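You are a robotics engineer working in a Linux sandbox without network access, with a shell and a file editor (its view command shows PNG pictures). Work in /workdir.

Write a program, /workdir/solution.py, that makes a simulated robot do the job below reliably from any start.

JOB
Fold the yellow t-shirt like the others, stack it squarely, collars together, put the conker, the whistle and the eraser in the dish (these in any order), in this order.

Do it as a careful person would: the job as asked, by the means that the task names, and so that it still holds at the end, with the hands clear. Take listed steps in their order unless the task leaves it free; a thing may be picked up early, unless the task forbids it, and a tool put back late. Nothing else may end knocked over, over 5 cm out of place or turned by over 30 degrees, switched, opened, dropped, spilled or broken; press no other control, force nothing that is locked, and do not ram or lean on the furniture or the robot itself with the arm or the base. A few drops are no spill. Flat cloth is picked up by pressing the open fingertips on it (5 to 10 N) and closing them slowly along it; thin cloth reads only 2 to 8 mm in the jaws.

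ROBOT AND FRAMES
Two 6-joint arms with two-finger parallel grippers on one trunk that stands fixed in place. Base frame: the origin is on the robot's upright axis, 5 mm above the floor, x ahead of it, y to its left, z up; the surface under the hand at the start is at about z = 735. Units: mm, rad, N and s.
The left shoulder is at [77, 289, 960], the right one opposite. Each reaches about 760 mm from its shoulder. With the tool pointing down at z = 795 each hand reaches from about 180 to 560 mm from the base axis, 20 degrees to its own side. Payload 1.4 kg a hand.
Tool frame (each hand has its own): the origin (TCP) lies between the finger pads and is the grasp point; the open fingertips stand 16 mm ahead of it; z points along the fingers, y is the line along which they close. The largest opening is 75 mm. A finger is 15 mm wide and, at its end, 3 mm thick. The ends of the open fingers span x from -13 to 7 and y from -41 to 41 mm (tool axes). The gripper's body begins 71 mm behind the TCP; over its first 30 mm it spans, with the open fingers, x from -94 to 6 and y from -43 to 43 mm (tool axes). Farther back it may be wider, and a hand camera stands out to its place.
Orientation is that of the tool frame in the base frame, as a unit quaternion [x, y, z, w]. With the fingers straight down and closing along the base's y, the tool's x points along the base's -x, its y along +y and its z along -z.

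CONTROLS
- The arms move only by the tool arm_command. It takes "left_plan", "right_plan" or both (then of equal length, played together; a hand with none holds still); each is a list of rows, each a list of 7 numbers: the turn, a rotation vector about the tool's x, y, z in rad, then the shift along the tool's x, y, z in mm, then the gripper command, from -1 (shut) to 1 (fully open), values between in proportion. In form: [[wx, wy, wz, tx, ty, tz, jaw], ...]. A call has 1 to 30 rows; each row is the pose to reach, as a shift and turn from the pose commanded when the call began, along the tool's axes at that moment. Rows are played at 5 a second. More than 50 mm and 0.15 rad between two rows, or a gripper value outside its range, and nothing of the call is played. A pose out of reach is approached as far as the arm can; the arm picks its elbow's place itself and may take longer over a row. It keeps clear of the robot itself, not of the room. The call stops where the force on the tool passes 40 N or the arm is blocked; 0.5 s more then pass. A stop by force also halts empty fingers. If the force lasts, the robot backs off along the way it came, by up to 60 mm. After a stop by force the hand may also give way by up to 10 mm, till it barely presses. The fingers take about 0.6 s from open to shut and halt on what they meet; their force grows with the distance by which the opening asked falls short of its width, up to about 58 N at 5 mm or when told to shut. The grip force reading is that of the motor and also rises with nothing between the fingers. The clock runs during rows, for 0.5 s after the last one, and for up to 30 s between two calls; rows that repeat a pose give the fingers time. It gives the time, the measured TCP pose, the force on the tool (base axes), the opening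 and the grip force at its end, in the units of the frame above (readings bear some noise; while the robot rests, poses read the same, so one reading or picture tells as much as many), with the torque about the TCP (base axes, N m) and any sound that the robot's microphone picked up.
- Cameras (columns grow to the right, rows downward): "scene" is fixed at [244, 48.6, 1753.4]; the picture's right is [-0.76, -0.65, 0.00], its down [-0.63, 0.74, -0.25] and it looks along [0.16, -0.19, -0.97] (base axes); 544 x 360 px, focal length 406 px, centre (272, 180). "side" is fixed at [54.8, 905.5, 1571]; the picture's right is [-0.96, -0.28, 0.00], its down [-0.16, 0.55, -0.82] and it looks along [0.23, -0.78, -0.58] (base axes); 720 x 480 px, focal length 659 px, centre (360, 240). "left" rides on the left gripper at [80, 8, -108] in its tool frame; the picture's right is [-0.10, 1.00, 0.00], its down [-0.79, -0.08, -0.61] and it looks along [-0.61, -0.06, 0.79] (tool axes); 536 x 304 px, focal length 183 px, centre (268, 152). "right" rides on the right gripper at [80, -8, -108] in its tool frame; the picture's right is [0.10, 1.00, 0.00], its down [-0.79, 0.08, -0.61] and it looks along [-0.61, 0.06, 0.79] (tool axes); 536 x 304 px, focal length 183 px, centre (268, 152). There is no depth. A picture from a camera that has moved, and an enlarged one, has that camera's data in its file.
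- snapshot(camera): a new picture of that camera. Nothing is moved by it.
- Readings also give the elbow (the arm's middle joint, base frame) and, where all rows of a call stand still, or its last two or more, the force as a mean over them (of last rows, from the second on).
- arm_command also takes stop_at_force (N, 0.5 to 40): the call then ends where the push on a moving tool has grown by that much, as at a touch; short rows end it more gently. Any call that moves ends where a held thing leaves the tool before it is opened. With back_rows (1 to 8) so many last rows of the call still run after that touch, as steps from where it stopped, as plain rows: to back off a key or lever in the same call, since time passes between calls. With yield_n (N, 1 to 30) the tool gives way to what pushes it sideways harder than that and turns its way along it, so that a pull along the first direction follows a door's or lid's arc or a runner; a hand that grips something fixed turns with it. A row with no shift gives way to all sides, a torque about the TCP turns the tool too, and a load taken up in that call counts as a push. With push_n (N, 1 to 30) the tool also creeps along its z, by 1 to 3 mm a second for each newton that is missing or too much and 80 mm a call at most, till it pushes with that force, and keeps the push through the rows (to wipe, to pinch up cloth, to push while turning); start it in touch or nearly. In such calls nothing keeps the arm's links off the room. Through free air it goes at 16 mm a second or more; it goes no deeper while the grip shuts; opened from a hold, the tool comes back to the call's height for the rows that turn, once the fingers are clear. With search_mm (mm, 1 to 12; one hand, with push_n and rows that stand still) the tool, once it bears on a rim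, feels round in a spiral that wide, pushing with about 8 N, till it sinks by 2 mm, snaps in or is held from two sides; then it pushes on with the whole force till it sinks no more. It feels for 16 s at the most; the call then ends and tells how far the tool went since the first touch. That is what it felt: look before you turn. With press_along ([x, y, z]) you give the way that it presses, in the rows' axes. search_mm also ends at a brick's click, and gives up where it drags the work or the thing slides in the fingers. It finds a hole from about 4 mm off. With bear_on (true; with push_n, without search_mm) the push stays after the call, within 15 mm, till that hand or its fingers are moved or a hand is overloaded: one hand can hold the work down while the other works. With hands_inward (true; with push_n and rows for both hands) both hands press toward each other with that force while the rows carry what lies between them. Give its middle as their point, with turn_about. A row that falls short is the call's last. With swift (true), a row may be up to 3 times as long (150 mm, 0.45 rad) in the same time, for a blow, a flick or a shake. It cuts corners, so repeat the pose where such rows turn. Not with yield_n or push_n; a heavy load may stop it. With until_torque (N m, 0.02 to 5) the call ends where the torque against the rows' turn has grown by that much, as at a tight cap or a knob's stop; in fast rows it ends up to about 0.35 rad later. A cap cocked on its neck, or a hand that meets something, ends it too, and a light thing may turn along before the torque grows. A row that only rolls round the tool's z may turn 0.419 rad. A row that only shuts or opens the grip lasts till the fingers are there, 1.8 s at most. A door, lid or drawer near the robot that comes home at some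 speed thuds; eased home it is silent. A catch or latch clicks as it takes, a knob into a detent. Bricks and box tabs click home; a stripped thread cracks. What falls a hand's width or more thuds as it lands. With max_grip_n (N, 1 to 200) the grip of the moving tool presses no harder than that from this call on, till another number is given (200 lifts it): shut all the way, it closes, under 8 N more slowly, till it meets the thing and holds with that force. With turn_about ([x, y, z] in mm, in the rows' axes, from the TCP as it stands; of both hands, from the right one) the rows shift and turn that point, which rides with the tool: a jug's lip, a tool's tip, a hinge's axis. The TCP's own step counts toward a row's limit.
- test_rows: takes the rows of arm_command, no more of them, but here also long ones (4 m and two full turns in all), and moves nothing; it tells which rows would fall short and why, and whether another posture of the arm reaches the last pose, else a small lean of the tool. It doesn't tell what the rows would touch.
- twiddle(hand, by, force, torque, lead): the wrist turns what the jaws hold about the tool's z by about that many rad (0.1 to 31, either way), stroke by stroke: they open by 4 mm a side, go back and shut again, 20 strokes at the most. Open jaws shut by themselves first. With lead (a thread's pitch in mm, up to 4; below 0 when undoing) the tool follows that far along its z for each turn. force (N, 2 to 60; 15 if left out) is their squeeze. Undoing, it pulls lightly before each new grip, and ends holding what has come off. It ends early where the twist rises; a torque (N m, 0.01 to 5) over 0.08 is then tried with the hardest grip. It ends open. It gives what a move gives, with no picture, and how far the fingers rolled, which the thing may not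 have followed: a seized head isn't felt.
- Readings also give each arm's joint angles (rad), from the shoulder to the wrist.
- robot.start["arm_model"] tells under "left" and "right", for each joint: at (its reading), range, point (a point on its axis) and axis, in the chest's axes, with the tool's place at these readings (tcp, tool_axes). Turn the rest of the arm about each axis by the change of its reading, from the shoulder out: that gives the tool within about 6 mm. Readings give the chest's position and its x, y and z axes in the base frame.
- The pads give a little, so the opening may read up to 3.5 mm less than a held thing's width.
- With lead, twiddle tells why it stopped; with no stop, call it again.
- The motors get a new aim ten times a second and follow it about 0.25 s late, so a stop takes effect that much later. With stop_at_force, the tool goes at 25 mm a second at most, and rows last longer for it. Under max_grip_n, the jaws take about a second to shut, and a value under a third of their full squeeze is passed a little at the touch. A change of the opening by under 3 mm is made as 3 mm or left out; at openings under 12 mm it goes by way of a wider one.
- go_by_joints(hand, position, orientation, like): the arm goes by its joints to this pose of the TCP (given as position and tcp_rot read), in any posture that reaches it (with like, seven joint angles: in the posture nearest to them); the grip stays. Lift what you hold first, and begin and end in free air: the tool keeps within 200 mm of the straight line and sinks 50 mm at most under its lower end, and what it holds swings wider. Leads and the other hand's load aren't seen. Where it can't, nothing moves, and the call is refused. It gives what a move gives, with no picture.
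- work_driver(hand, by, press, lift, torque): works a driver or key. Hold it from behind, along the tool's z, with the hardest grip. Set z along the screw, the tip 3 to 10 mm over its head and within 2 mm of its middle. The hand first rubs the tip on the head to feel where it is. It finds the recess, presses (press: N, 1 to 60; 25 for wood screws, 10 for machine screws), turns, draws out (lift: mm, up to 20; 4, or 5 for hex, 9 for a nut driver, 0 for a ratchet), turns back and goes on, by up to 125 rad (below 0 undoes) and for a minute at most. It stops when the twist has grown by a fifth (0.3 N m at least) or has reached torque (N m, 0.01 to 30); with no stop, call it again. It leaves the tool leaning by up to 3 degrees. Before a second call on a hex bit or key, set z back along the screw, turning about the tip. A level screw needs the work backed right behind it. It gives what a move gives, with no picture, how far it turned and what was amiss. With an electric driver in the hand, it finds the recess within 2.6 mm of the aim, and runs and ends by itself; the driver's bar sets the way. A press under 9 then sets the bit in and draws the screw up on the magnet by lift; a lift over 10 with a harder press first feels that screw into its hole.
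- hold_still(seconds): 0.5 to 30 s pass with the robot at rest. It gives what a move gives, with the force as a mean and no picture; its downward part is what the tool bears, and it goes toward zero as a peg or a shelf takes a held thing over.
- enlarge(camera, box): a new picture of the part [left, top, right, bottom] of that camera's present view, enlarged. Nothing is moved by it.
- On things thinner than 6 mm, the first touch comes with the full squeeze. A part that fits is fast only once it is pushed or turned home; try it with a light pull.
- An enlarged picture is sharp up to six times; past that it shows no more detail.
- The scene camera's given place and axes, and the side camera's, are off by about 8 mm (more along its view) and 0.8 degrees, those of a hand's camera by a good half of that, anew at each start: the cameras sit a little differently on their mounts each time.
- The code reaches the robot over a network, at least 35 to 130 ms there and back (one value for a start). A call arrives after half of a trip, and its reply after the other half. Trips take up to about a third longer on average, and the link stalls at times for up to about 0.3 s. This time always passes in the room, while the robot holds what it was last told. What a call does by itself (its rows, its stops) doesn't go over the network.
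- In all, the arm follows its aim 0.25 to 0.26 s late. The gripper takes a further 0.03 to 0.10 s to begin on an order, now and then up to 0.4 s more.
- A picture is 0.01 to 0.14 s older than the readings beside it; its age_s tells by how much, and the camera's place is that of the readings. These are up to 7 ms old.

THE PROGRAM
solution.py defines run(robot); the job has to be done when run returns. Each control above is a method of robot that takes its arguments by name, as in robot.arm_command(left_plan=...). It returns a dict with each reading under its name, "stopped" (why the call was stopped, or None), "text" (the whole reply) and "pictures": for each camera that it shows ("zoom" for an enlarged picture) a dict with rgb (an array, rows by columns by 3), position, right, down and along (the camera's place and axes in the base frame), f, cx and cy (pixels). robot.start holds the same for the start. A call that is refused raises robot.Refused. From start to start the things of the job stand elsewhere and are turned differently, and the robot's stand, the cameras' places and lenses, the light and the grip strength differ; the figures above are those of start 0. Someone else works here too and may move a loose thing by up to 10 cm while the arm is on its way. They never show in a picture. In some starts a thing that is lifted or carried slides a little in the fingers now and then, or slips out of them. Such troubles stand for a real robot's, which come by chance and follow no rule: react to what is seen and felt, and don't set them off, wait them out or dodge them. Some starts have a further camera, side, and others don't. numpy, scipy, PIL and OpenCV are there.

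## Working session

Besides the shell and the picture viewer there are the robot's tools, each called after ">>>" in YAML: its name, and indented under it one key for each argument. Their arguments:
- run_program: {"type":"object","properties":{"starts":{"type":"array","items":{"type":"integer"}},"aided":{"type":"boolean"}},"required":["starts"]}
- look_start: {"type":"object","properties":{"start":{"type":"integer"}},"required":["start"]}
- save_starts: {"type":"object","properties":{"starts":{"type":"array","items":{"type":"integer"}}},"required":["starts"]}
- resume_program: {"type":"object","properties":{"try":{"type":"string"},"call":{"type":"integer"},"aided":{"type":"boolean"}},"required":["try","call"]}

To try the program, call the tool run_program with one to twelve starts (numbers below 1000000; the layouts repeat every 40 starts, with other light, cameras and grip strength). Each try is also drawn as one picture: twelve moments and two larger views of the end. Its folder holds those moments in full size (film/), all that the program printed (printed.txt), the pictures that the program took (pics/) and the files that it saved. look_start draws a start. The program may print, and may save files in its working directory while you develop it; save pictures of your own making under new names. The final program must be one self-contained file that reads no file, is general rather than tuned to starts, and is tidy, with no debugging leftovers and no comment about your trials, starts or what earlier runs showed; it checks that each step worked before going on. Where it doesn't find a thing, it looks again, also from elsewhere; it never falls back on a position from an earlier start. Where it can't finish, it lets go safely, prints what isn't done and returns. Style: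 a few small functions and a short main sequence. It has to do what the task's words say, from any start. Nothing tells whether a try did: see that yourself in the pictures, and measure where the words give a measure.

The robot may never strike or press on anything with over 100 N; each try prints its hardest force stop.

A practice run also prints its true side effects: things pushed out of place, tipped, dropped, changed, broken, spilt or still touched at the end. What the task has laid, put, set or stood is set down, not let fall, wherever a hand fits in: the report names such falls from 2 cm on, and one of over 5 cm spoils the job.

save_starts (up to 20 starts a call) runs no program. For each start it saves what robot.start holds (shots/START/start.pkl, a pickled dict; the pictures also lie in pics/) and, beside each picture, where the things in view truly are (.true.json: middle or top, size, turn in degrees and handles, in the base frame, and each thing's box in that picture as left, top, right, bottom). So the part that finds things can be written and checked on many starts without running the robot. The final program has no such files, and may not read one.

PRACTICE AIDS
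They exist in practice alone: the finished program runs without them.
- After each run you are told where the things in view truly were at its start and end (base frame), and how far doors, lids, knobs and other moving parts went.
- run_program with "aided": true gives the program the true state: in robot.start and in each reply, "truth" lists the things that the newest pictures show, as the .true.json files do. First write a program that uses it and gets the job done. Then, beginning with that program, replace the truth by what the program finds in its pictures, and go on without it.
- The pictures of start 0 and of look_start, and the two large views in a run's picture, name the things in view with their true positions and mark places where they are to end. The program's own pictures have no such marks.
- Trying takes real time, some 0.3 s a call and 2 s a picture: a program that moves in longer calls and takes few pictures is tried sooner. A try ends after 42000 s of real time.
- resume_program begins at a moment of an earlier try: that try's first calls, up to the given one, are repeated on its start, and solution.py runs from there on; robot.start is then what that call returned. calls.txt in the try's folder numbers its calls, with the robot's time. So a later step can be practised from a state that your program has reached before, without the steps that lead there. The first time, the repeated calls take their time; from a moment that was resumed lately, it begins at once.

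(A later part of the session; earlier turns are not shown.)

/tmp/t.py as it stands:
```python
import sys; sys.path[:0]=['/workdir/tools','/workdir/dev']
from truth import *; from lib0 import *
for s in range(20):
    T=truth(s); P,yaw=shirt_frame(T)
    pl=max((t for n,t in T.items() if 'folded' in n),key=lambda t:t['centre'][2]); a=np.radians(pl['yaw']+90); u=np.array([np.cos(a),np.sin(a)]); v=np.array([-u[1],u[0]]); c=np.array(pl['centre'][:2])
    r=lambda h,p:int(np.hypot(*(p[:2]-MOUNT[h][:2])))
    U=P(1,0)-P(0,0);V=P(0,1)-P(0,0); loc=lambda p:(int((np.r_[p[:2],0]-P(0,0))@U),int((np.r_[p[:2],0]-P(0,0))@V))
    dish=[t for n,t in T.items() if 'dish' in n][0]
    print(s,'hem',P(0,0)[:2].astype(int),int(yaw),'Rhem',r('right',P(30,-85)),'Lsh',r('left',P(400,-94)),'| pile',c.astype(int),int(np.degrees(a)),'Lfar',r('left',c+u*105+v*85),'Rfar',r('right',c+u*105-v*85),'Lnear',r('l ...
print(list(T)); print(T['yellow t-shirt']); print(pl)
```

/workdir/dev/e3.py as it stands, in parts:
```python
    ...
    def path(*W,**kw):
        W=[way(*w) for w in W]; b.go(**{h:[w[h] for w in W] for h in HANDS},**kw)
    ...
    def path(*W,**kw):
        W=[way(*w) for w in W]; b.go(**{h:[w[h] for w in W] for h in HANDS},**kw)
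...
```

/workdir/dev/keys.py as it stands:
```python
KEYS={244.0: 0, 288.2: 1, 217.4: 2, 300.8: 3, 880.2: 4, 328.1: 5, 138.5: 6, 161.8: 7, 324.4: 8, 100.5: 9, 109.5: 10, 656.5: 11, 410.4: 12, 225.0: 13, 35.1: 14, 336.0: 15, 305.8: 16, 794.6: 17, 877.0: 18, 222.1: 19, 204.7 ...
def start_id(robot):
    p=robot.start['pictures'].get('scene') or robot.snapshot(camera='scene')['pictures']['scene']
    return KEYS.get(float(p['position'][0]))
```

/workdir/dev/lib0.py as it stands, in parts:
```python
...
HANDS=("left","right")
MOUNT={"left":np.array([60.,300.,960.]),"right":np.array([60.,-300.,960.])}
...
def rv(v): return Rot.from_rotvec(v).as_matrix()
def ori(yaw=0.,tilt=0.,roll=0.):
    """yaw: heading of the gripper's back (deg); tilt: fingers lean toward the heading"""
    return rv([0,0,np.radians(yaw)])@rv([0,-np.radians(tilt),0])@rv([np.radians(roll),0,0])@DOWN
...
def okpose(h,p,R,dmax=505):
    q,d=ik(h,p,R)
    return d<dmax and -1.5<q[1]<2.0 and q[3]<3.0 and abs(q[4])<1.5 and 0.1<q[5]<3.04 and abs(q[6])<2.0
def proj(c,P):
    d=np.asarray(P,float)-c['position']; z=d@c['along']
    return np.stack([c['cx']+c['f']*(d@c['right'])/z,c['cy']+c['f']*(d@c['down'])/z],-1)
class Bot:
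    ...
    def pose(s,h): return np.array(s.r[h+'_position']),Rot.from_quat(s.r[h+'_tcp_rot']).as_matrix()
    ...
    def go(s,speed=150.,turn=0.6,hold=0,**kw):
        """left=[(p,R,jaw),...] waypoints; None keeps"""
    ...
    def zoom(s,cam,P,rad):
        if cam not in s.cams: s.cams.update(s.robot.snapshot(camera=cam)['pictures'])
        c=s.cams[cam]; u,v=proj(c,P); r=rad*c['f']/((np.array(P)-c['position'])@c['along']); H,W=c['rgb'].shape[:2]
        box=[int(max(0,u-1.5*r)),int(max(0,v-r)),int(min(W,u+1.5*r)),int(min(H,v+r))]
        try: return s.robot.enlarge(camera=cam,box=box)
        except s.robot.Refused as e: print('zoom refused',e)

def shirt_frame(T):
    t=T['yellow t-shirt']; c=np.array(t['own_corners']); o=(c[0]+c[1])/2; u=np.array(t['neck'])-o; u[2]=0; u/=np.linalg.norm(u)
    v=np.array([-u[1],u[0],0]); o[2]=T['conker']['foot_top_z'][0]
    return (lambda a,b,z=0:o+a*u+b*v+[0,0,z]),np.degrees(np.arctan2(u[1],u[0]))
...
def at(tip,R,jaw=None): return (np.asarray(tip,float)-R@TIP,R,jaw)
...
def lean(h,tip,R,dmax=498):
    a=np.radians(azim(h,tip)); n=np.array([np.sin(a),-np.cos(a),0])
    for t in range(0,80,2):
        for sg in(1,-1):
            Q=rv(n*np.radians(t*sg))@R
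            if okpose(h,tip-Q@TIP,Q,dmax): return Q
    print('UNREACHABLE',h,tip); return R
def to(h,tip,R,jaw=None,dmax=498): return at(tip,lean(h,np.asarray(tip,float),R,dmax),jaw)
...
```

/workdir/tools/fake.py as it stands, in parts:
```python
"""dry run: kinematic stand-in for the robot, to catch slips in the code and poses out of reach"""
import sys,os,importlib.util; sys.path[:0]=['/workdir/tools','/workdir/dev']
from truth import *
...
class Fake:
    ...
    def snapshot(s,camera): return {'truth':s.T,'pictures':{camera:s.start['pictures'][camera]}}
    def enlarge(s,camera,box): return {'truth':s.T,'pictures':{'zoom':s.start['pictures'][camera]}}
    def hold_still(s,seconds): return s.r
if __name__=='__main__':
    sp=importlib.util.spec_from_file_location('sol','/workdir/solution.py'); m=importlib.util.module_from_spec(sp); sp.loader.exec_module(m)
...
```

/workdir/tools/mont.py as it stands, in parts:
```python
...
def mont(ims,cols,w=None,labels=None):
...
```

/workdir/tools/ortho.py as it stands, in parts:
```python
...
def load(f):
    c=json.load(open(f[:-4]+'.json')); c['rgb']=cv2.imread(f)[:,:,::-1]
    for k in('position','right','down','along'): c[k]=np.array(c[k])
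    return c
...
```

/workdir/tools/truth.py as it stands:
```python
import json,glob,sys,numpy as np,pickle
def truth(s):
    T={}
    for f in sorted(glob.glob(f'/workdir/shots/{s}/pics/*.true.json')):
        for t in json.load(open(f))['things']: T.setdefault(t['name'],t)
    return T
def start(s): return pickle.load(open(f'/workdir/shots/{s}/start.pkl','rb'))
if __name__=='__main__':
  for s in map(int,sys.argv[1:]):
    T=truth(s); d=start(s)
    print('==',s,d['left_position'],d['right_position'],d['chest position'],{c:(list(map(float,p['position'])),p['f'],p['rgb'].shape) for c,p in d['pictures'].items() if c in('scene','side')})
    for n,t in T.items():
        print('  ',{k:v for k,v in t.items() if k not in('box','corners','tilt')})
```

```bash
cd /workdir; python3 - <<'E'
import sys; sys.path[:0]=['/workdir/tools']
from truth import *
for s in (2,42,82,5,8): print(s,list(truth(s)))
E
sed -i "s/    T=truth(s); P,yaw=shirt_frame(T)/    T=truth(s); P,yaw=shirt_frame(T)\n    if not any('folded' in n for n in T): print(s,P(0,0),yaw); continue/; s/for s in range(20)/for s in [*range(20),42,82]/" /tmp/t.py; python3 /tmp/t.py
```

```text
2 ['yellow t-shirt', 'conker', 'finds dish', 'whistle', 'eraser', 'dish']
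42 ['yellow t-shirt', 'conker', 'finds dish', 'whistle', 'eraser', 'dish', 'folded green t-shirt', 'folded white t-shirt', 'folded blue t-shirt']
82 ['yellow t-shirt', 'conker', 'finds dish', 'whistle', 'eraser', 'dish']
5 ['yellow t-shirt', 'conker', 'finds dish', 'whistle', 'eraser', 'dish']
8 ['yellow t-shirt', 'conker', 'finds dish', 'whistle', 'eraser', 'dish']
0 hem [295 246] -10 Rhem 520 Lsh 649 | pile [ 486 -241] -10 Lfar 722 Rfar 516 Lnear 553 | loc pile (273, -445) dish (79, -521) (32, -338) (113, -312) (185, -288)
1 hem [388 251] -5 Rhem 580 Lsh 739 | pile [ 633 -180] -1 Lfar 786 Rfar 677 Lnear 612 | loc pile (287, -404) dish (60, -501) (7, -315) (91, -365) (76, -279)
2 [355. 283. 747.] -1.7157200136965909
3 hem [314 261] -3 Rhem 550 Lsh 666 | pile [ 595 -153] 4 Lfar 729 Rfar 649 Lnear 566 | loc pile (302, -397) dish (101, -474) (84, -364) (32, -295) (113, -294)
4 hem [314 348] -3 Rhem 626 Lsh 651 | pile [ 574 -101] -2 Lfar 699 Rfar 625 Lnear 517 | loc pile (287, -431) dish (58, -499) (120, -267) (80, -374) (7, -391)
5 [344.5 240.5 743. ] -2.971163261950609
6 hem [286 420] 2 Rhem 688 Lsh 632 | pile [595 -19] 5 Lfar 671 Rfar 678 Lnear 488 | loc pile (285, -454) dish (74, -488) (120, -270) (193, -272) (-4, -212)
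7 hem [361 218] -6 Rhem 536 Lsh 722 | pile [ 582 -209] -1 Lfar 759 Rfar 625 Lnear 594 | loc pile (269, -398) dish (79, -521) (17, -376) (19, -274) (93, -256)
8 [274.5 292.  748. ] 1.186624365362469
9 hem [239 309] -4 Rhem 559 Lsh 582 | pile [ 509 -185] -1 Lfar 685 Rfar 553 Lnear 527 | loc pile (307, -471) dish (94, -553) (84, -367) (71, -305) (139, -296)
10 hem [345 264] -3 Rhem 568 Lsh 695 | pile [ 632 -210] 7 Lfar 783 Rfar 686 Lnear 633 | loc pile (316, -454) dish (100, -537) (87, -436) (145, -428) (78, -354)
11 hem [263 294] 2 Rhem 563 Lsh 612 | pile [ 557 -155] 8 Lfar 688 Rfar 617 Lnear 542 | loc pile (271, -463) dish (49, -451) (-7, -309) (189, -300) (63, -249)
12 hem [252 227] -6 Rhem 488 Lsh 616 | pile [ 493 -196] 7 Lfar 660 Rfar 548 Lnear 530 | loc pile (286, -393) dish (81, -481) (175, -230) (30, -338) (60, -239)
13 hem [318 295] -5 Rhem 580 Lsh 661 | pile [ 567 -204] -2 Lfar 746 Rfar 609 Lnear 580 | loc pile (295, -473) dish (94, -558) (81, -370) (145, -326) (54, -305)
14 hem [250 208] -9 Rhem 467 Lsh 622 | pile [ 471 -276] 0 Lfar 712 Rfar 519 Lnear 578 | loc pile (296, -441) dish (102, -512) (99, -270) (167, -213) (187, -281)
15 hem [321 380] -6 Rhem 655 Lsh 649 | pile [ 580 -106] -4 Lfar 711 Rfar 627 Lnear 525 | loc pile (315, -451) dish (95, -529) (119, -266) (133, -337) (44, -247)
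16 hem [308 271] -11 Rhem 548 Lsh 653 | pile [ 557 -189] -14 Lfar 757 Rfar 576 Lnear 564 | loc pile (333, -403) dish (124, -549) (95, -445) (170, -238) (75, -274)
17 hem [346 254] -8 Rhem 555 Lsh 696 | pile [ 560 -211] 1 Lfar 737 Rfar 606 Lnear 581 | loc pile (279, -428) dish (73, -530) (38, -421) (9, -242) (155, -213)
18 hem [293 262] 2 Rhem 548 Lsh 646 | pile [ 578 -185] 7 Lfar 724 Rfar 634 Lnear 577 | loc pile (265, -459) dish (67, -533) (80, -386) (84, -309) (3, -326)
19 hem [254 401] 5 Rhem 660 Lsh 602 | pile [595 -10] 11 Lfar 655 Rfar 692 Lnear 483 | loc pile (303, -439) dish (89, -540) (52, -428) (168, -280) (66, -266)
42 hem [355 282] -1 Rhem 592 Lsh 702 | pile [ 645 -207] -2 Lfar 813 Rfar 686 Lnear 639 | loc pile (303, -480) dish (83, -551) (90, -396) (21, -291) (90, -296)
82 [355.  282.5 745. ] -1.645977497564048
['yellow t-shirt', 'conker', 'finds dish', 'whistle', 'eraser', 'dish']
{'name': 'yellow t-shirt', 'centre': [587.0, 276.0, 748.0], 'corners': [[350.0, 116.0, 748.0], [693.0, 21.0, 748.0], [709.0, 524.0, 748.0], [360.0, 449.0, 747.0]], 'top_z': 754.0, 'own_corners': [[360.0, 449.0, 747.0], [350.0, 116.0, 748.0], [693.0, 21.0, 748.0], [709.0, 524.0, 748.0]], 'lies_open': 1.0, 'neck': [790.0, 270.0, 747.0], 'box': [229, 75, 431, 218]}
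{'name': 'folded green t-shirt', 'centre': [645.0, -207.0, 786.0], 'size': [189.0, 229.0, 21.0], 'yaw': -92.0, 'tilt': 0, 'foot_top_z': [776.0, 797.0], 'box': [58, 170, 154, 226]}
```

```bash
cd /workdir; cat > dev/e4.py <<'E'
import sys
def run(robot):
    sys.stdout=open('out.txt','w',buffering=1)
    b=Bot(robot); T={t['name']:t for t in robot.start['truth']}
    P,yaw=shirt_frame(T); s=start_id(robot); z=P(0,0)[2]
    rec=[]
    def shot(h,tag):
        r=robot.snapshot(camera=h); rec.append(dict(h=h,tag=tag,pic=r['pictures'][h],truth=r.get('truth'),r={k:v for k,v in b.r.items() if k not in('pictures','truth')},cmd=b.cmd[h]))
    def goto(h,pose,**kw):
        r=b.go(speed=240,turn=0.7,hold=1,**{h:pose},**kw)
        if r['stopped'] or any('out of reach' in k for k in r):
            p,R=b.pose(h)
            try:
                b.r=robot.go_by_joints(hand=h,position=list(map(float,p+UP*20)),orientation=list(map(float,Rot.from_matrix(R).as_quat()))); b.cmd[h]=(p+UP*20,R); print('RESYNC',b.r['text'])
            except robot.Refused as e: print('refused',e); b.cmd[h]=(p,R)
    PARK={'left':([130,620,1010],ori(78,20),None),'right':([130,-620,1010],ori(-78,20),None)}
    for h in HANDS: shot(h,'start')
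    b.go(speed=240,turn=0.7,left=[([350,330,1010],ori(5,20),None),PARK['left']],right=[([350,-330,1010],ori(-5,20),None),PARK['right']])
    wide={c:robot.snapshot(camera=c) for c in('scene','side') if c in robot.start['pictures']}
    wide['zoom']=b.zoom('scene',P(225,0),300)
    c=P(230,0)
    L=[(250,0,200,0,0),(100,0,150,0,-15),(250,-100,150,-30,20),(250,100,150,30,20),(380,-94,100,-10,48),(330,-94,50,0,40),(215,0,60,-60,20),(215,0,60,0,0),(215,0,60,60,0),(100,-100,60,-45,0),(300,-200,280,-30,80),(300,-200,80,-30,40),(250,0,200,0,0)]
    Rr=[(100,-250,200,45,20),(100,-250,120,70,10),(60,-200,100,90,30),(30,-120,50,70,40),(60,-160,60,30,40),(215,-200,60,45,40),(215,-220,100,80,40),(150,-330,100,0,0),(150,-330,100,60,0),(150,-330,100,120,0),(60,-120,300,65,75),(100,-250,200,45,20)]
    for h,W in(('left',L),('right',Rr)):
        sg=1 if h=='left' else -1
        goto(h,([350,330*sg,1010],ori(5*sg,20),None))
        for a,bb,hh,y,t in W:
            goto(h,to(h,P(a,bb,hh),ori(y,t),75)); shot(h,'air')
        spots=[((120,215),0,0),((170,215),10,30)] if h=='left' else [((200,-190),45,25),((200,-190),70,32)]
        for (a,bb),y,t in spots:
            p=P(a,bb); R=lean(h,p,ori(y,t))
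            goto(h,to(h,p+UP*90,R,0)); goto(h,at(p+UP*25,R,0)); shot(h,'hover')
            for d in(12,6,0,-6,-12,-18,-24):
                goto(h,at(p+UP*d,R,0)); shot(h,'touch%d'%d)
            goto(h,to(h,p+UP*90,R,75))
        goto(h,[([350,330*sg,1010],ori(5*sg,20),None),PARK[h]])
    pickle.dump(dict(rec=rec,wide=wide,T=T,start=robot.start),open('cal.pkl','wb'))
    b.go(speed=240,turn=0.7,left=([350,330,1010],ori(5,20),None),right=([350,-330,1010],ori(-5,20),None))
    rng=np.random.default_rng(s); U=rng.uniform; tests=[]
    def test(plans):
        args={}
        for h,rows in plans.items():
            p0,R0=b.cmd[h]
            args[h+'_plan']=[[*map(float,Rot.from_matrix(R0.T@R).as_rotvec()),*map(float,R0.T@(p-p0)),0.] for p,R,j in rows]
        try: r=robot.test_rows(**args)
        except robot.Refused as e: r={'refused':str(e)}
        tests.append((plans,{k:v for k,v in r.items() if k not in('truth','pictures')}))
    for k in range(120):
        m=k%4
        for _ in range(200):
            if m==0:
                zz=z+U(0,380)*(rng.random()<0.6); y=U(0,330); x=U(240,400)
                l=to('left',[x+U(330,380),y+U(-60,80),zz],ori(U(-25,15),U(25,50)+(zz-z)/12)); R=ori(U(0,90),U(10,45)+(zz-z)/9)
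                rr=[at([x,-50,zz],R),at([x,y+U(0,80),zz],R)]; pl={'left':[l,l],'right':rr}
            elif m==1:
                zz=z+U(0,320); x=U(400,720); y=U(-250,250); t=U(10,45)+(zz-z)/7
                Rl=ori(U(-90,0),t+U(-20,10))@rv([0,0,U(-.6,.6)]); R=ori(U(0,90),t)@rv([0,0,U(-.6,.6)])
                pl={'left':[at([x,y+170,zz],Rl),at([x,y+5,zz],Rl)],'right':[at([x,y-170,zz],R),at([x,y-5,zz],R)]}
            elif m==2:
                h=HANDS[rng.integers(2)]; R=ori(U(-100,100),U(-15,50)); y=U(-320,300); zz=z+U(0,200)*(rng.random()<0.6)
                pl={h:[at([400,y,zz],R),at([170,y,zz],R)]}
            else:
                h=HANDS[rng.integers(2)]; a=U(-.8,.8); e=np.array([np.cos(a),np.sin(a),0]); R=ori(np.degrees(a)+U(-40,40),U(0,100))@rv([0,0,U(-.6,.6)]); p=MOUNT[h]+e*U(350,600)+UP*U(-220,150)
                w=rng.normal(size=3); w*=1.8/np.linalg.norm(w)
                pl={h:[at(p,R),at(p+e*400,R) if k%8==3 else at(p,rv(w)@R)]}
            if all(okpose(h,*r[:2]) for h in pl for r in(pl[h] if m<3 else pl[h][:1])): break
        test(pl)
    pickle.dump(tests,open('tests.pkl','wb'))
    sys.stdout=sys.__stdout__
E
sed -i 's/    def hold_still/    def test_rows(s,**k): return {}\n    def hold_still/' tools/fake.py
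cat dev/lib0.py dev/keys.py dev/e4.py > solution.py; for s in 0 3 7 13 14 18 16 11; do python3 tools/fake.py $s; grep -a '!!' /tmp/out.txt | cut -c1-150; done
```

```text
!!START 0
!!time 120.0
!!START 3
!!time 120.2
!!START 7
!!time 120.60000000000001
!!START 13
!!time 120.4
!!START 14
!!time 120.0
!!START 18
!!time 120.0
!!START 16
!!time 120.2
!!START 11
!!time 120.4
```

>>> run_program:
  starts: [0,3,7,13,9,18,10,11]
  aided: true

```text
start 0: the program ran to its end; ended at 140 s after 253 calls; force stops 0; side effects: none; picture: runs/007_start0/film.png
truly, at the start (base frame, mm): yellow t-shirt middle [524.0, 205.0, 737.0], its own corners (two of the hem, then the upper outer ends) [[325.0, 410.0, 737.0], [266.0, 82.0, 737.0], [592.0, -64.0, 738.0], [681.0, 433.0, 738.0]], the middle of its top edge [723.0, 169.0, 737.0], 100% lying open; conker middle [267.0, -93.0, 747.0], turned 78.0 degrees; finds dish top [281.0, -281.0, 739.0], turned -96.0 degrees; whistle middle [352.0, -82.0, 744.0], turned 168.0 degrees; eraser middle [427.0, -71.0, 743.0], turned -39.0 degrees; dish middle [281.0, -281.0, 749.0], turned -96.0 degrees; folded green t-shirt middle [486.0, -241.0, 787.0], turned -100.0 degrees; folded white t-shirt middle [488.0, -251.0, 766.0], turned -99.0 degrees; folded blue t-shirt middle [494.0, -248.0, 745.0], turned -102.0 degrees
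truly, at the end (base frame, mm): yellow t-shirt middle [524.0, 205.0, 737.0], its own corners (two of the hem, then the upper outer ends) [[325.0, 410.0, 737.0], [266.0, 82.0, 737.0], [592.0, -64.0, 738.0], [681.0, 433.0, 738.0]], the middle of its top edge [723.0, 169.0, 737.0], 100% lying open; conker middle [267.0, -93.0, 747.0], turned 78.0 degrees; finds dish top [281.0, -281.0, 739.0], turned -96.0 degrees; whistle middle [352.0, -82.0, 744.0], turned 168.0 degrees; eraser middle [427.0, -71.0, 743.0], turned -39.0 degrees; folded green t-shirt middle [486.0, -241.0, 787.0], turned -100.0 degrees; dish middle [281.0, -281.0, 749.0], turned -96.0 degrees; folded white t-shirt middle [488.0, -251.0, 766.0], turned -99.0 degrees; folded blue t-shirt middle [494.0, -248.0, 745.0], turned -102.0 degrees

start 3: the program ran to its end; ended at 125 s after 253 calls; force stops 0; side effects: none; picture: runs/007_start3/film.png
truly, at the start (base frame, mm): yellow t-shirt middle [546.0, 248.0, 747.0], its own corners (two of the hem, then the upper outer ends) [[324.0, 427.0, 746.0], [305.0, 95.0, 747.0], [647.0, -10.0, 747.0], [675.0, 494.0, 747.0]], the middle of its top edge [749.0, 237.0, 746.0], 100% lying open; conker middle [379.0, -108.0, 756.0], turned 124.0 degrees; finds dish top [390.0, -218.0, 748.0], turned -94.0 degrees; whistle middle [331.0, -36.0, 753.0], turned -136.0 degrees; eraser middle [412.0, -39.0, 752.0], turned 18.0 degrees; dish middle [390.0, -218.0, 758.0], turned -94.0 degrees; folded green t-shirt middle [595.0, -153.0, 796.0], turned -86.0 degrees; folded white t-shirt middle [601.0, -156.0, 775.0], turned -85.0 degrees; folded blue t-shirt middle [606.0, -152.0, 754.0], turned -87.0 degrees
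truly, at the end (base frame, mm): yellow t-shirt middle [546.0, 248.0, 747.0], its own corners (two of the hem, then the upper outer ends) [[324.0, 427.0, 746.0], [305.0, 95.0, 747.0], [647.0, -10.0, 747.0], [675.0, 494.0, 747.0]], the middle of its top edge [749.0, 237.0, 746.0], 100% lying open; conker middle [379.0, -108.0, 756.0], turned 124.0 degrees; finds dish top [390.0, -218.0, 748.0], turned -94.0 degrees; whistle middle [331.0, -36.0, 753.0], turned -136.0 degrees; eraser middle [412.0, -39.0, 752.0], turned 18.0 degrees; dish middle [390.0, -218.0, 758.0], turned -94.0 degrees; folded green t-shirt middle [595.0, -153.0, 796.0], turned -86.0 degrees; folded white t-shirt middle [601.0, -156.0, 775.0], turned -85.0 degrees; folded blue t-shirt middle [606.0, -152.0, 754.0], turned -87.0 degrees

start 7: the program ran to its end; ended at 142 s after 253 calls; force stops 0; side effects: none; picture: runs/007_start7/film.png
truly, at the start (base frame, mm): yellow t-shirt middle [592.0, 191.0, 737.0], its own corners (two of the hem, then the upper outer ends) [[381.0, 383.0, 737.0], [342.0, 53.0, 737.0], [676.0, -73.0, 738.0], [735.0, 428.0, 738.0]], the middle of its top edge [793.0, 167.0, 737.0], 100% lying open; conker middle [335.0, -158.0, 747.0], turned 176.0 degrees; finds dish top [379.0, -309.0, 739.0], turned -93.0 degrees; whistle middle [349.0, -57.0, 744.0], turned -10.0 degrees; eraser middle [424.0, -48.0, 743.0], turned -29.0 degrees; dish middle [379.0, -309.0, 749.0], turned -93.0 degrees; folded green t-shirt middle [582.0, -209.0, 787.0], turned -91.0 degrees; folded white t-shirt middle [588.0, -214.0, 766.0], turned -90.0 degrees; folded blue t-shirt middle [592.0, -210.0, 745.0], turned -92.0 degrees
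truly, at the end (base frame, mm): yellow t-shirt middle [592.0, 191.0, 737.0], its own corners (two of the hem, then the upper outer ends) [[381.0, 383.0, 737.0], [342.0, 53.0, 737.0], [676.0, -73.0, 738.0], [735.0, 428.0, 738.0]], the middle of its top edge [793.0, 167.0, 737.0], 100% lying open; conker middle [335.0, -158.0, 747.0], turned 176.0 degrees; finds dish top [379.0, -309.0, 739.0], turned -93.0 degrees; whistle middle [349.0, -57.0, 744.0], turned -10.0 degrees; eraser middle [424.0, -48.0, 743.0], turned -29.0 degrees; dish middle [379.0, -309.0, 749.0], turned -93.0 degrees; folded green t-shirt middle [582.0, -209.0, 787.0], turned -91.0 degrees; folded white t-shirt middle [588.0, -214.0, 766.0], turned -90.0 degrees; folded blue t-shirt middle [592.0, -210.0, 745.0], turned -92.0 degrees

start 13: the program ran to its end; ended at 135 s after 253 calls; force stops 0; side effects: none; picture: runs/007_start13/film.png
truly, at the start (base frame, mm): yellow t-shirt middle [549.0, 273.0, 738.0], its own corners (two of the hem, then the upper outer ends) [[334.0, 461.0, 738.0], [303.0, 130.0, 738.0], [639.0, 11.0, 738.0], [687.0, 513.0, 739.0]], the middle of its top edge [751.0, 254.0, 737.0], 100% lying open; conker middle [364.0, -81.0, 748.0], turned -176.0 degrees; finds dish top [359.0, -269.0, 740.0], turned -95.0 degrees; whistle middle [432.0, -43.0, 745.0], turned 1.0 degrees; eraser middle [344.0, -14.0, 744.0], turned -15.0 degrees; dish middle [359.0, -269.0, 750.0], turned -95.0 degrees; folded green t-shirt middle [567.0, -204.0, 788.0], turned -92.0 degrees; folded white t-shirt middle [573.0, -211.0, 767.0], turned -91.0 degrees; folded blue t-shirt middle [576.0, -207.0, 746.0], turned -94.0 degrees
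truly, at the end (base frame, mm): yellow t-shirt middle [549.0, 273.0, 738.0], its own corners (two of the hem, then the upper outer ends) [[334.0, 461.0, 738.0], [303.0, 130.0, 738.0], [639.0, 11.0, 738.0], [687.0, 513.0, 739.0]], the middle of its top edge [751.0, 254.0, 737.0], 100% lying open; conker middle [364.0, -81.0, 748.0], turned -176.0 degrees; finds dish top [359.0, -269.0, 740.0], turned -95.0 degrees; whistle middle [432.0, -43.0, 745.0], turned 1.0 degrees; eraser middle [344.0, -14.0, 744.0], turned -15.0 degrees; dish middle [359.0, -269.0, 750.0], turned -95.0 degrees; folded green t-shirt middle [567.0, -204.0, 788.0], turned -92.0 degrees; folded white t-shirt middle [573.0, -211.0, 767.0], turned -91.0 degrees; folded blue t-shirt middle [576.0, -207.0, 746.0], turned -94.0 degrees

start 9: the program ran to its end; ended at 126 s after 254 calls; force stops 0; side effects: none; picture: runs/007_start9/film.png
truly, at the start (base frame, mm): yellow t-shirt middle [470.0, 291.0, 736.0], its own corners (two of the hem, then the upper outer ends) [[252.0, 475.0, 735.0], [226.0, 143.0, 736.0], [564.0, 31.0, 736.0], [604.0, 534.0, 736.0]], the middle of its top edge [672.0, 275.0, 735.0], 100% lying open; conker middle [294.0, -64.0, 745.0], turned 30.0 degrees; finds dish top [290.0, -250.0, 737.0], turned 77.0 degrees; whistle middle [286.0, -1.0, 742.0], turned 174.0 degrees; eraser middle [355.0, 2.0, 741.0], turned -32.0 degrees; folded green t-shirt middle [509.0, -185.0, 785.0], turned -91.0 degrees; dish middle [290.0, -250.0, 747.0], turned 77.0 degrees; folded white t-shirt middle [514.0, -192.0, 764.0], turned -90.0 degrees; folded blue t-shirt middle [518.0, -188.0, 743.0], turned -92.0 degrees
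truly, at the end (base frame, mm): yellow t-shirt middle [470.0, 291.0, 736.0], its own corners (two of the hem, then the upper outer ends) [[252.0, 475.0, 735.0], [226.0, 143.0, 736.0], [564.0, 31.0, 736.0], [604.0, 534.0, 736.0]], the middle of its top edge [672.0, 275.0, 735.0], 100% lying open; conker middle [294.0, -64.0, 745.0], turned 30.0 degrees; finds dish top [290.0, -250.0, 737.0], turned 77.0 degrees; whistle middle [286.0, -1.0, 742.0], turned 174.0 degrees; eraser middle [355.0, 2.0, 741.0], turned -32.0 degrees; dish middle [290.0, -250.0, 747.0], turned 77.0 degrees; folded green t-shirt middle [509.0, -185.0, 785.0], turned -91.0 degrees; folded white t-shirt middle [514.0, -192.0, 764.0], turned -90.0 degrees; folded blue t-shirt middle [518.0, -188.0, 743.0], turned -92.0 degrees

start 18: the program ran to its end; ended at 127 s after 253 calls; force stops 0; side effects: none; picture: runs/007_start18/film.png
truly, at the start (base frame, mm): yellow t-shirt middle [524.0, 272.0, 739.0], its own corners (two of the hem, then the upper outer ends) [[286.0, 429.0, 738.0], [300.0, 96.0, 739.0], [650.0, 25.0, 739.0], [628.0, 530.0, 739.0]], the middle of its top edge [727.0, 281.0, 738.0], 100% lying open; conker middle [390.0, -120.0, 748.0], turned 136.0 degrees; finds dish top [383.0, -268.0, 740.0], turned -84.0 degrees; whistle middle [391.0, -43.0, 745.0], turned -149.0 degrees; eraser middle [310.0, -64.0, 744.0], turned -75.0 degrees; dish middle [383.0, -268.0, 750.0], turned -84.0 degrees; folded green t-shirt middle [578.0, -185.0, 788.0], turned -83.0 degrees; folded white t-shirt middle [585.0, -190.0, 767.0], turned -82.0 degrees; folded blue t-shirt middle [588.0, -186.0, 746.0], turned -85.0 degrees
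truly, at the end (base frame, mm): yellow t-shirt middle [524.0, 272.0, 739.0], its own corners (two of the hem, then the upper outer ends) [[286.0, 429.0, 738.0], [300.0, 96.0, 739.0], [650.0, 25.0, 739.0], [628.0, 530.0, 739.0]], the middle of its top edge [727.0, 281.0, 738.0], 100% lying open; conker middle [390.0, -120.0, 748.0], turned 136.0 degrees; finds dish top [383.0, -268.0, 740.0], turned -84.0 degrees; whistle middle [391.0, -43.0, 745.0], turned -149.0 degrees; eraser middle [310.0, -64.0, 744.0], turned -75.0 degrees; dish middle [383.0, -268.0, 750.0], turned -84.0 degrees; folded green t-shirt middle [578.0, -185.0, 788.0], turned -83.0 degrees; folded white t-shirt middle [585.0, -190.0, 767.0], turned -82.0 degrees; folded blue t-shirt middle [588.0, -186.0, 746.0], turned -85.0 degrees

start 10: the program ran to its end; ended at 125 s after 253 calls; force stops 0; side effects: none; picture: runs/007_start10/film.png
truly, at the start (base frame, mm): yellow t-shirt middle [576.0, 249.0, 733.0], its own corners (two of the hem, then the upper outer ends) [[356.0, 430.0, 733.0], [334.0, 98.0, 733.0], [674.0, -10.0, 734.0], [707.0, 493.0, 734.0]], the middle of its top edge [778.0, 236.0, 733.0], 100% lying open; conker middle [404.0, -177.0, 743.0], turned -95.0 degrees; finds dish top [411.0, -279.0, 735.0], turned -85.0 degrees; whistle middle [463.0, -173.0, 740.0], turned -173.0 degrees; eraser middle [400.0, -95.0, 739.0], turned -64.0 degrees; dish middle [411.0, -279.0, 745.0], turned -85.0 degrees; folded green t-shirt middle [632.0, -210.0, 783.0], turned -83.0 degrees; folded white t-shirt middle [639.0, -211.0, 762.0], turned -82.0 degrees; folded blue t-shirt middle [644.0, -206.0, 741.0], turned -85.0 degrees
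truly, at the end (base frame, mm): yellow t-shirt middle [576.0, 249.0, 733.0], its own corners (two of the hem, then the upper outer ends) [[356.0, 430.0, 733.0], [334.0, 98.0, 733.0], [674.0, -10.0, 734.0], [707.0, 493.0, 734.0]], the middle of its top edge [778.0, 236.0, 733.0], 100% lying open; conker middle [404.0, -177.0, 743.0], turned -95.0 degrees; finds dish top [411.0, -279.0, 735.0], turned -85.0 degrees; whistle middle [463.0, -173.0, 740.0], turned -173.0 degrees; eraser middle [400.0, -95.0, 739.0], turned -64.0 degrees; dish middle [411.0, -279.0, 745.0], turned -85.0 degrees; folded green t-shirt middle [632.0, -210.0, 783.0], turned -83.0 degrees; folded white t-shirt middle [639.0, -211.0, 762.0], turned -82.0 degrees; folded blue t-shirt middle [644.0, -206.0, 741.0], turned -85.0 degrees

start 11: the program ran to its end; ended at 140 s after 253 calls; force stops 0; side effects: none; picture: runs/007_start11/film.png
truly, at the start (base frame, mm): yellow t-shirt middle [494.0, 306.0, 738.0], its own corners (two of the hem, then the upper outer ends) [[255.0, 461.0, 737.0], [271.0, 128.0, 738.0], [621.0, 59.0, 739.0], [597.0, 564.0, 739.0]], the middle of its top edge [697.0, 316.0, 737.0], 100% lying open; conker middle [271.0, -15.0, 748.0], turned 19.0 degrees; finds dish top [335.0, -154.0, 740.0], turned -178.0 degrees; whistle middle [467.0, 4.0, 745.0], turned -75.0 degrees; eraser middle [339.0, 48.0, 744.0], turned -11.0 degrees; dish middle [335.0, -154.0, 750.0], turned -178.0 degrees; folded green t-shirt middle [557.0, -155.0, 788.0], turned -82.0 degrees; folded white t-shirt middle [564.0, -159.0, 766.0], turned -81.0 degrees; folded blue t-shirt middle [567.0, -154.0, 746.0], turned -83.0 degrees
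truly, at the end (base frame, mm): yellow t-shirt middle [494.0, 306.0, 738.0], its own corners (two of the hem, then the upper outer ends) [[255.0, 461.0, 737.0], [271.0, 128.0, 738.0], [621.0, 59.0, 739.0], [597.0, 564.0, 739.0]], the middle of its top edge [697.0, 316.0, 737.0], 100% lying open; conker middle [271.0, -15.0, 748.0], turned 19.0 degrees; finds dish top [335.0, -154.0, 740.0], turned -178.0 degrees; whistle middle [467.0, 4.0, 745.0], turned -75.0 degrees; eraser middle [339.0, 48.0, 744.0], turned -11.0 degrees; dish middle [335.0, -154.0, 750.0], turned -178.0 degrees; folded green t-shirt middle [557.0, -155.0, 788.0], turned -82.0 degrees; folded white t-shirt middle [564.0, -159.0, 766.0], turned -81.0 degrees; folded blue t-shirt middle [567.0, -154.0, 746.0], turned -83.0 degrees
```

```bash
cd /workdir; python3 - <<'E'
import pickle,sys,numpy as np,cv2
sys.path.insert(0,'tools'); from mont import mont
t=pickle.load(open('runs/007_start0/tests.pkl','rb'))
for k in range(8): print(k,t[k][1]); print()
d=pickle.load(open('runs/007_start0/cal.pkl','rb'))
R=[r for r in d['rec'] if r['tag'] in('air','touch-12')]
cv2.imwrite('view/a.png',mont([r['pic']['rgb'][:,:,::-1] for r in R],5,380,[r['h']+r['tag'] for r in R]))
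z=d['wide']['zoom']['pictures']['zoom']; print({k:v for k,v in z.items() if k!='rgb'},z['rgb'].shape); cv2.imwrite('view/b.png',z['rgb'][:,:,::-1])
E
```

```text
0 {'stopped': None, 'text': 'every row is in reach', 'every row is in reach': ''}

1 {'stopped': None, 'text': 'left hand would fall short: row 2 (row 2: the arm would meet the other arm; short by 11.0 mm and 0.0 rad; another posture of the arm reaches the last pose)\nright hand would fall short: row 2 (row 2: the arm would meet the other arm; short by 12.0 mm and 0.0 rad; another posture of the arm reaches the last pose)', 'left hand would fall short': 'row 2 (row 2: the arm would meet the other arm; short by 11.0 mm and 0.0 rad; another posture of the arm reaches the last pose)', 'right hand would fall short': 'row 2 (row 2: the arm would meet the other arm; short by 12.0 mm and 0.0 rad; another posture of the arm reaches the last pose)'}

2 {'stopped': None, 'text': "right hand would fall short: row 2 (row 2: the arm would meet the robot's body; short by 39.0 mm and 0.0 rad; no clear posture reaches the last pose from here; it does with the tool turned by [-0.506, 0.07, -0.07] rad about the base axes)", 'right hand would fall short': "row 2 (row 2: the arm would meet the robot's body; short by 39.0 mm and 0.0 rad; no clear posture reaches the last pose from here; it does with the tool turned by [-0.506, 0.07, -0.07] rad about the base axes)"}

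3 {'stopped': None, 'text': 'right hand would fall short: row 2 (row 2: the arm is stretched; short by 49.0 mm and 0.0 rad; no clear posture reaches the last pose from here)', 'right hand would fall short': 'row 2 (row 2: the arm is stretched; short by 49.0 mm and 0.0 rad; no clear posture reaches the last pose from here)'}

4 {'stopped': None, 'text': 'every row is in reach', 'every row is in reach': ''}

5 {'stopped': None, 'text': 'every row is in reach', 'every row is in reach': ''}

6 {'stopped': None, 'text': "left hand would fall short: row 2 (row 2: the arm would meet the robot's body; short by 79.0 mm and 0.0 rad; no clear posture reaches the last pose from here)", 'left hand would fall short': "row 2 (row 2: the arm would meet the robot's body; short by 79.0 mm and 0.0 rad; no clear posture reaches the last pose from here)"}

7 {'stopped': None, 'text': 'right hand would fall short: row 2 (row 2: joint 4 at its end (1 is at the shoulder); short by 20.0 mm and 1.658 rad; no clear posture reaches the last pose from here)', 'right hand would fall short': 'row 2 (row 2: joint 4 at its end (1 is at the shoulder); short by 20.0 mm and 1.658 rad; no clear posture reaches the last pose from here)'}

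{'position': array([ 244. ,   48.6, 1753.4]), 'right': array([-0.761 , -0.6488,  0.    ]), 'down': array([-0.6278,  0.7364, -0.2521]), 'along': array([ 0.1636, -0.1919, -0.9677]), 'f': 661.7, 'cx': 443.1, 'cy': 66.8, 'age_s': 0.09} (360, 544, 3)
```

View /workdir/view/a.png

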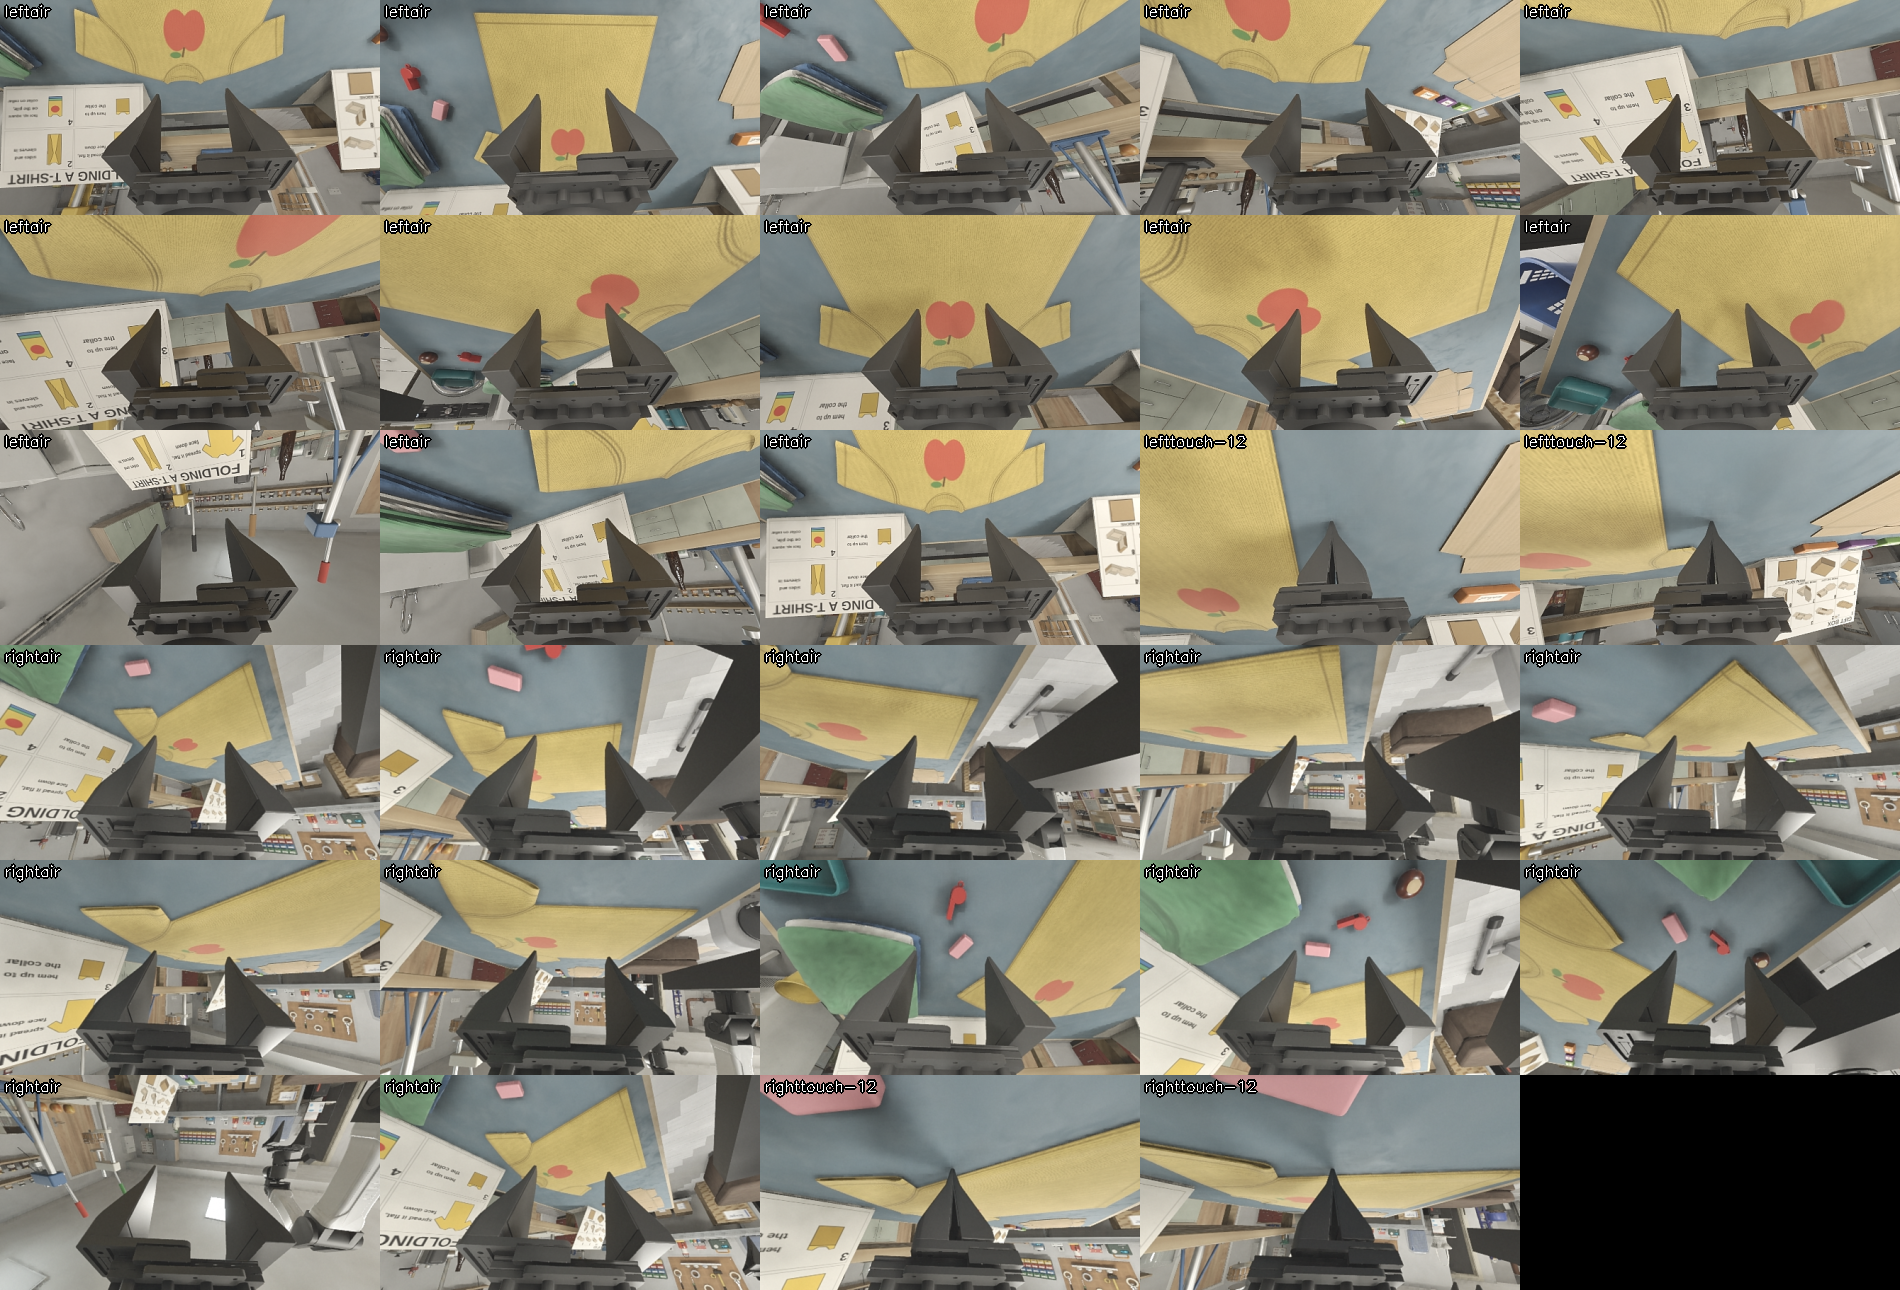

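```bash
cd /workdir; cat > tools/tmpl.py <<'E'
import pickle,sys,glob; sys.path[:0]=['/workdir/tools','/workdir/dev']
from lib0 import *
from scipy.optimize import least_squares
from scipy.spatial import cKDTree
def hsv(rgb):
    h=cv2.cvtColor(cv2.GaussianBlur(rgb,(0,0),0.7).astype(np.float32)/255,cv2.COLOR_RGB2HSV); return h[...,0],h[...,1],h[...,2]
def dil(m,k): return cv2.dilate(m.astype(np.uint8),np.ones((2*k+1,2*k+1),np.uint8))>0
def ero(m,k): return ~dil(~m,k)
def border(rgb,A,B,k=3):
    """subpixel points where the colour is halfway between regions A and B"""
    im=cv2.GaussianBlur(rgb.astype(np.float32),(0,0),0.7); A=ero(A,1);B=ero(B,1)
    mean=lambda m:cv2.GaussianBlur(im*m[...,None],(0,0),2)/(cv2.GaussianBlur(m.astype(np.float32),(0,0),2)[...,None]+1e-6)
    a,b=mean(A),mean(B); t=((im-(a+b)/2)*(a-b)).sum(-1); near=dil(A,k)&dil(B,k); out=[]
    for d in((0,1),(1,0)):
        t1=np.roll(t,(-d[0],-d[1]),(0,1)); m=near&(t*t1<0); m[-2:]=0;m[:,-2:]=0;m[:1]=0;m[:,:1]=0
        y,x=np.nonzero(m); f=t[m]/(t[m]-t1[m]); out.append(np.c_[x+.5+f*d[1],y+.5+f*d[0]])
    return np.vstack(out)
def edges(rgb):
    H,S,V=hsv(rgb); Y=(H>36)&(H<68)&(S>.35)&(V>.3); T=(H>150)&(H<240)&(S>.08)&(V>.25); R=((H<22)|(H>340))&(S>.35)&(V>.3)
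    return border(rgb,Y,T,4),border(rgb,R,Y)
def dense(poly,step=2.):
    poly=np.vstack([poly,poly[:1]]); return np.vstack([np.linspace(p,q,max(1,int(np.linalg.norm(q-p)/step)),endpoint=False) for p,q in zip(poly,poly[1:])])
def moved(c,x):
    Q=rv(x[3:]); return {**c,'position':c['position']+x[:3],**{k:Q@c[k] for k in('right','down','along')}}
def fit(c,E,M,x=np.zeros(6),sig=(30,.1),scales=(30,15,8,4,2,1,1,1)):
    for sc in scales:
        cc=moved(c,x); X=[];U=[];N=[]
        for e,m in zip(E,M):
            if not len(e): continue
            n=np.roll(m,-1,0); ok=((m-cc['position'])@cc['along']>15)&((n-cc['position'])@cc['along']>15)
            if ok.sum()<5: continue
            uv=proj(cc,m[ok]); t=proj(cc,n[ok])-uv; t/=np.linalg.norm(t,axis=1)[:,None]; d,i=cKDTree(uv).query(e); g=d<4*sc+4
            X.append(m[ok][i[g]]);U.append(e[g]);N.append(t[i[g]][:,::-1]*[1,-1])
        X,U,N=map(np.vstack,(X,U,N))
        f=lambda x:((proj(moved(c,x),X)-U)*N).sum(1)
        for it in range(2):
            r=f(x); J=np.stack([(f(x+np.eye(6)[k]*e)-r)/e for k,e in enumerate([.1]*3+[1e-4]*3)],1); w=1/(1+(r/sc)**2)/sc**2/10; Pm=np.diag(np.repeat(sig,3)**-2.)
            Hh=J.T@(J*w[:,None])+Pm; x=x-np.linalg.solve(Hh,J.T@(w*r)+Pm@x)
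    return x,np.linalg.inv(Hh),f(x),(X,U,N)
def ground(c,uv,z):
    d=c['along']+np.outer((uv[:,0]-c['cx'])/c['f'],c['right'])+np.outer((uv[:,1]-c['cy'])/c['f'],c['down']); return c['position']+d*((z-c['position'][2])/d[:,2])[:,None]
HALF=np.array([(0,166),(263,166),(247,205),(338,257),(410,142),(440,65),(450,55),(435,0.1)],float)
OUT=np.vstack([HALF,HALF[::-1]*[1,-1]])
def data():
    for f in sorted(glob.glob('/workdir/runs/007_*/cal.pkl')): yield f.split('start')[1].split('/')[0],pickle.load(open(f,'rb'))
if __name__=='__main__':
    im=np.full((1500,1700,3),255,np.uint8); allp=[[],[]]
    for s,d in data():
        P,yaw=shirt_frame(d['T']); o=P(0,0,3); u=P(1,0,3)-o; v=P(0,1,3)-o
        M=[o+dense(OUT)@[u,v]]; c=d['wide']['zoom']['pictures']['zoom']; E=edges(c['rgb'])
        x,C,r,_=fit(c,E[:1],M,sig=(10,.014)); print(s,x[:3],np.degrees(x[3:]),np.median(abs(r)))
        for k,e in enumerate(E):
            q=(ground(moved(c,x),e,o[2])-o)@np.array([u,v]).T; allp[k].append(q)
            for a,b in q: cv2.circle(im,(int(850-3*b),int(1430-3*a)),1,[int(v) for v in np.random.default_rng(int(s)).integers(0,200,3)],-1)
    for g in range(-300,500,50):
        cv2.line(im,(850-3*g,0),(850-3*g,1500),(200,200,200)); cv2.line(im,(0,1430-3*g),(1700,1430-3*g),(200,200,200)); cv2.putText(im,str(g),(850-3*g,1490),0,.5,(0,0,0)); cv2.putText(im,str(g),(0,1430-3*g),0,.5,(0,0,0))
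    cv2.polylines(im,[np.int32(np.c_[850-3*OUT[:,1],1430-3*OUT[:,0]])],True,(0,0,255))
    cv2.imwrite('/workdir/view/a.png',im); pickle.dump(allp,open('/tmp/allp.pkl','wb'))
E
python3 tools/tmpl.py
```

```text
0 [-12.1  12.5  -0.6] [-1.   0.5  0.2] 0.22746144681872954
10 [-9.1  4.3  0.4] [-0.2 -0.2 -0.7] 0.4864166470434136
11 [16.1  1.3  5.6] [-0.3 -0.2  0.1] 0.286542642997071
13 [-5.2  1.9 16.1] [0.6 0.  0.9] 0.510187576715064
18 [ 6.   2.5 -0.5] [-0.  -0.   0.7] 0.3375384629377778
3 [ 5.4 -2.2  1.9] [-0.3 -0.7 -0.1] 0.5328174201640827
7 [-7.5 15.   9.6] [ 0.2 -0.7 -0.2] 0.19404248821509193
9 [-9.  -9.7 -4.2] [0.3 0.3 0.1] 0.2815694072886141
```

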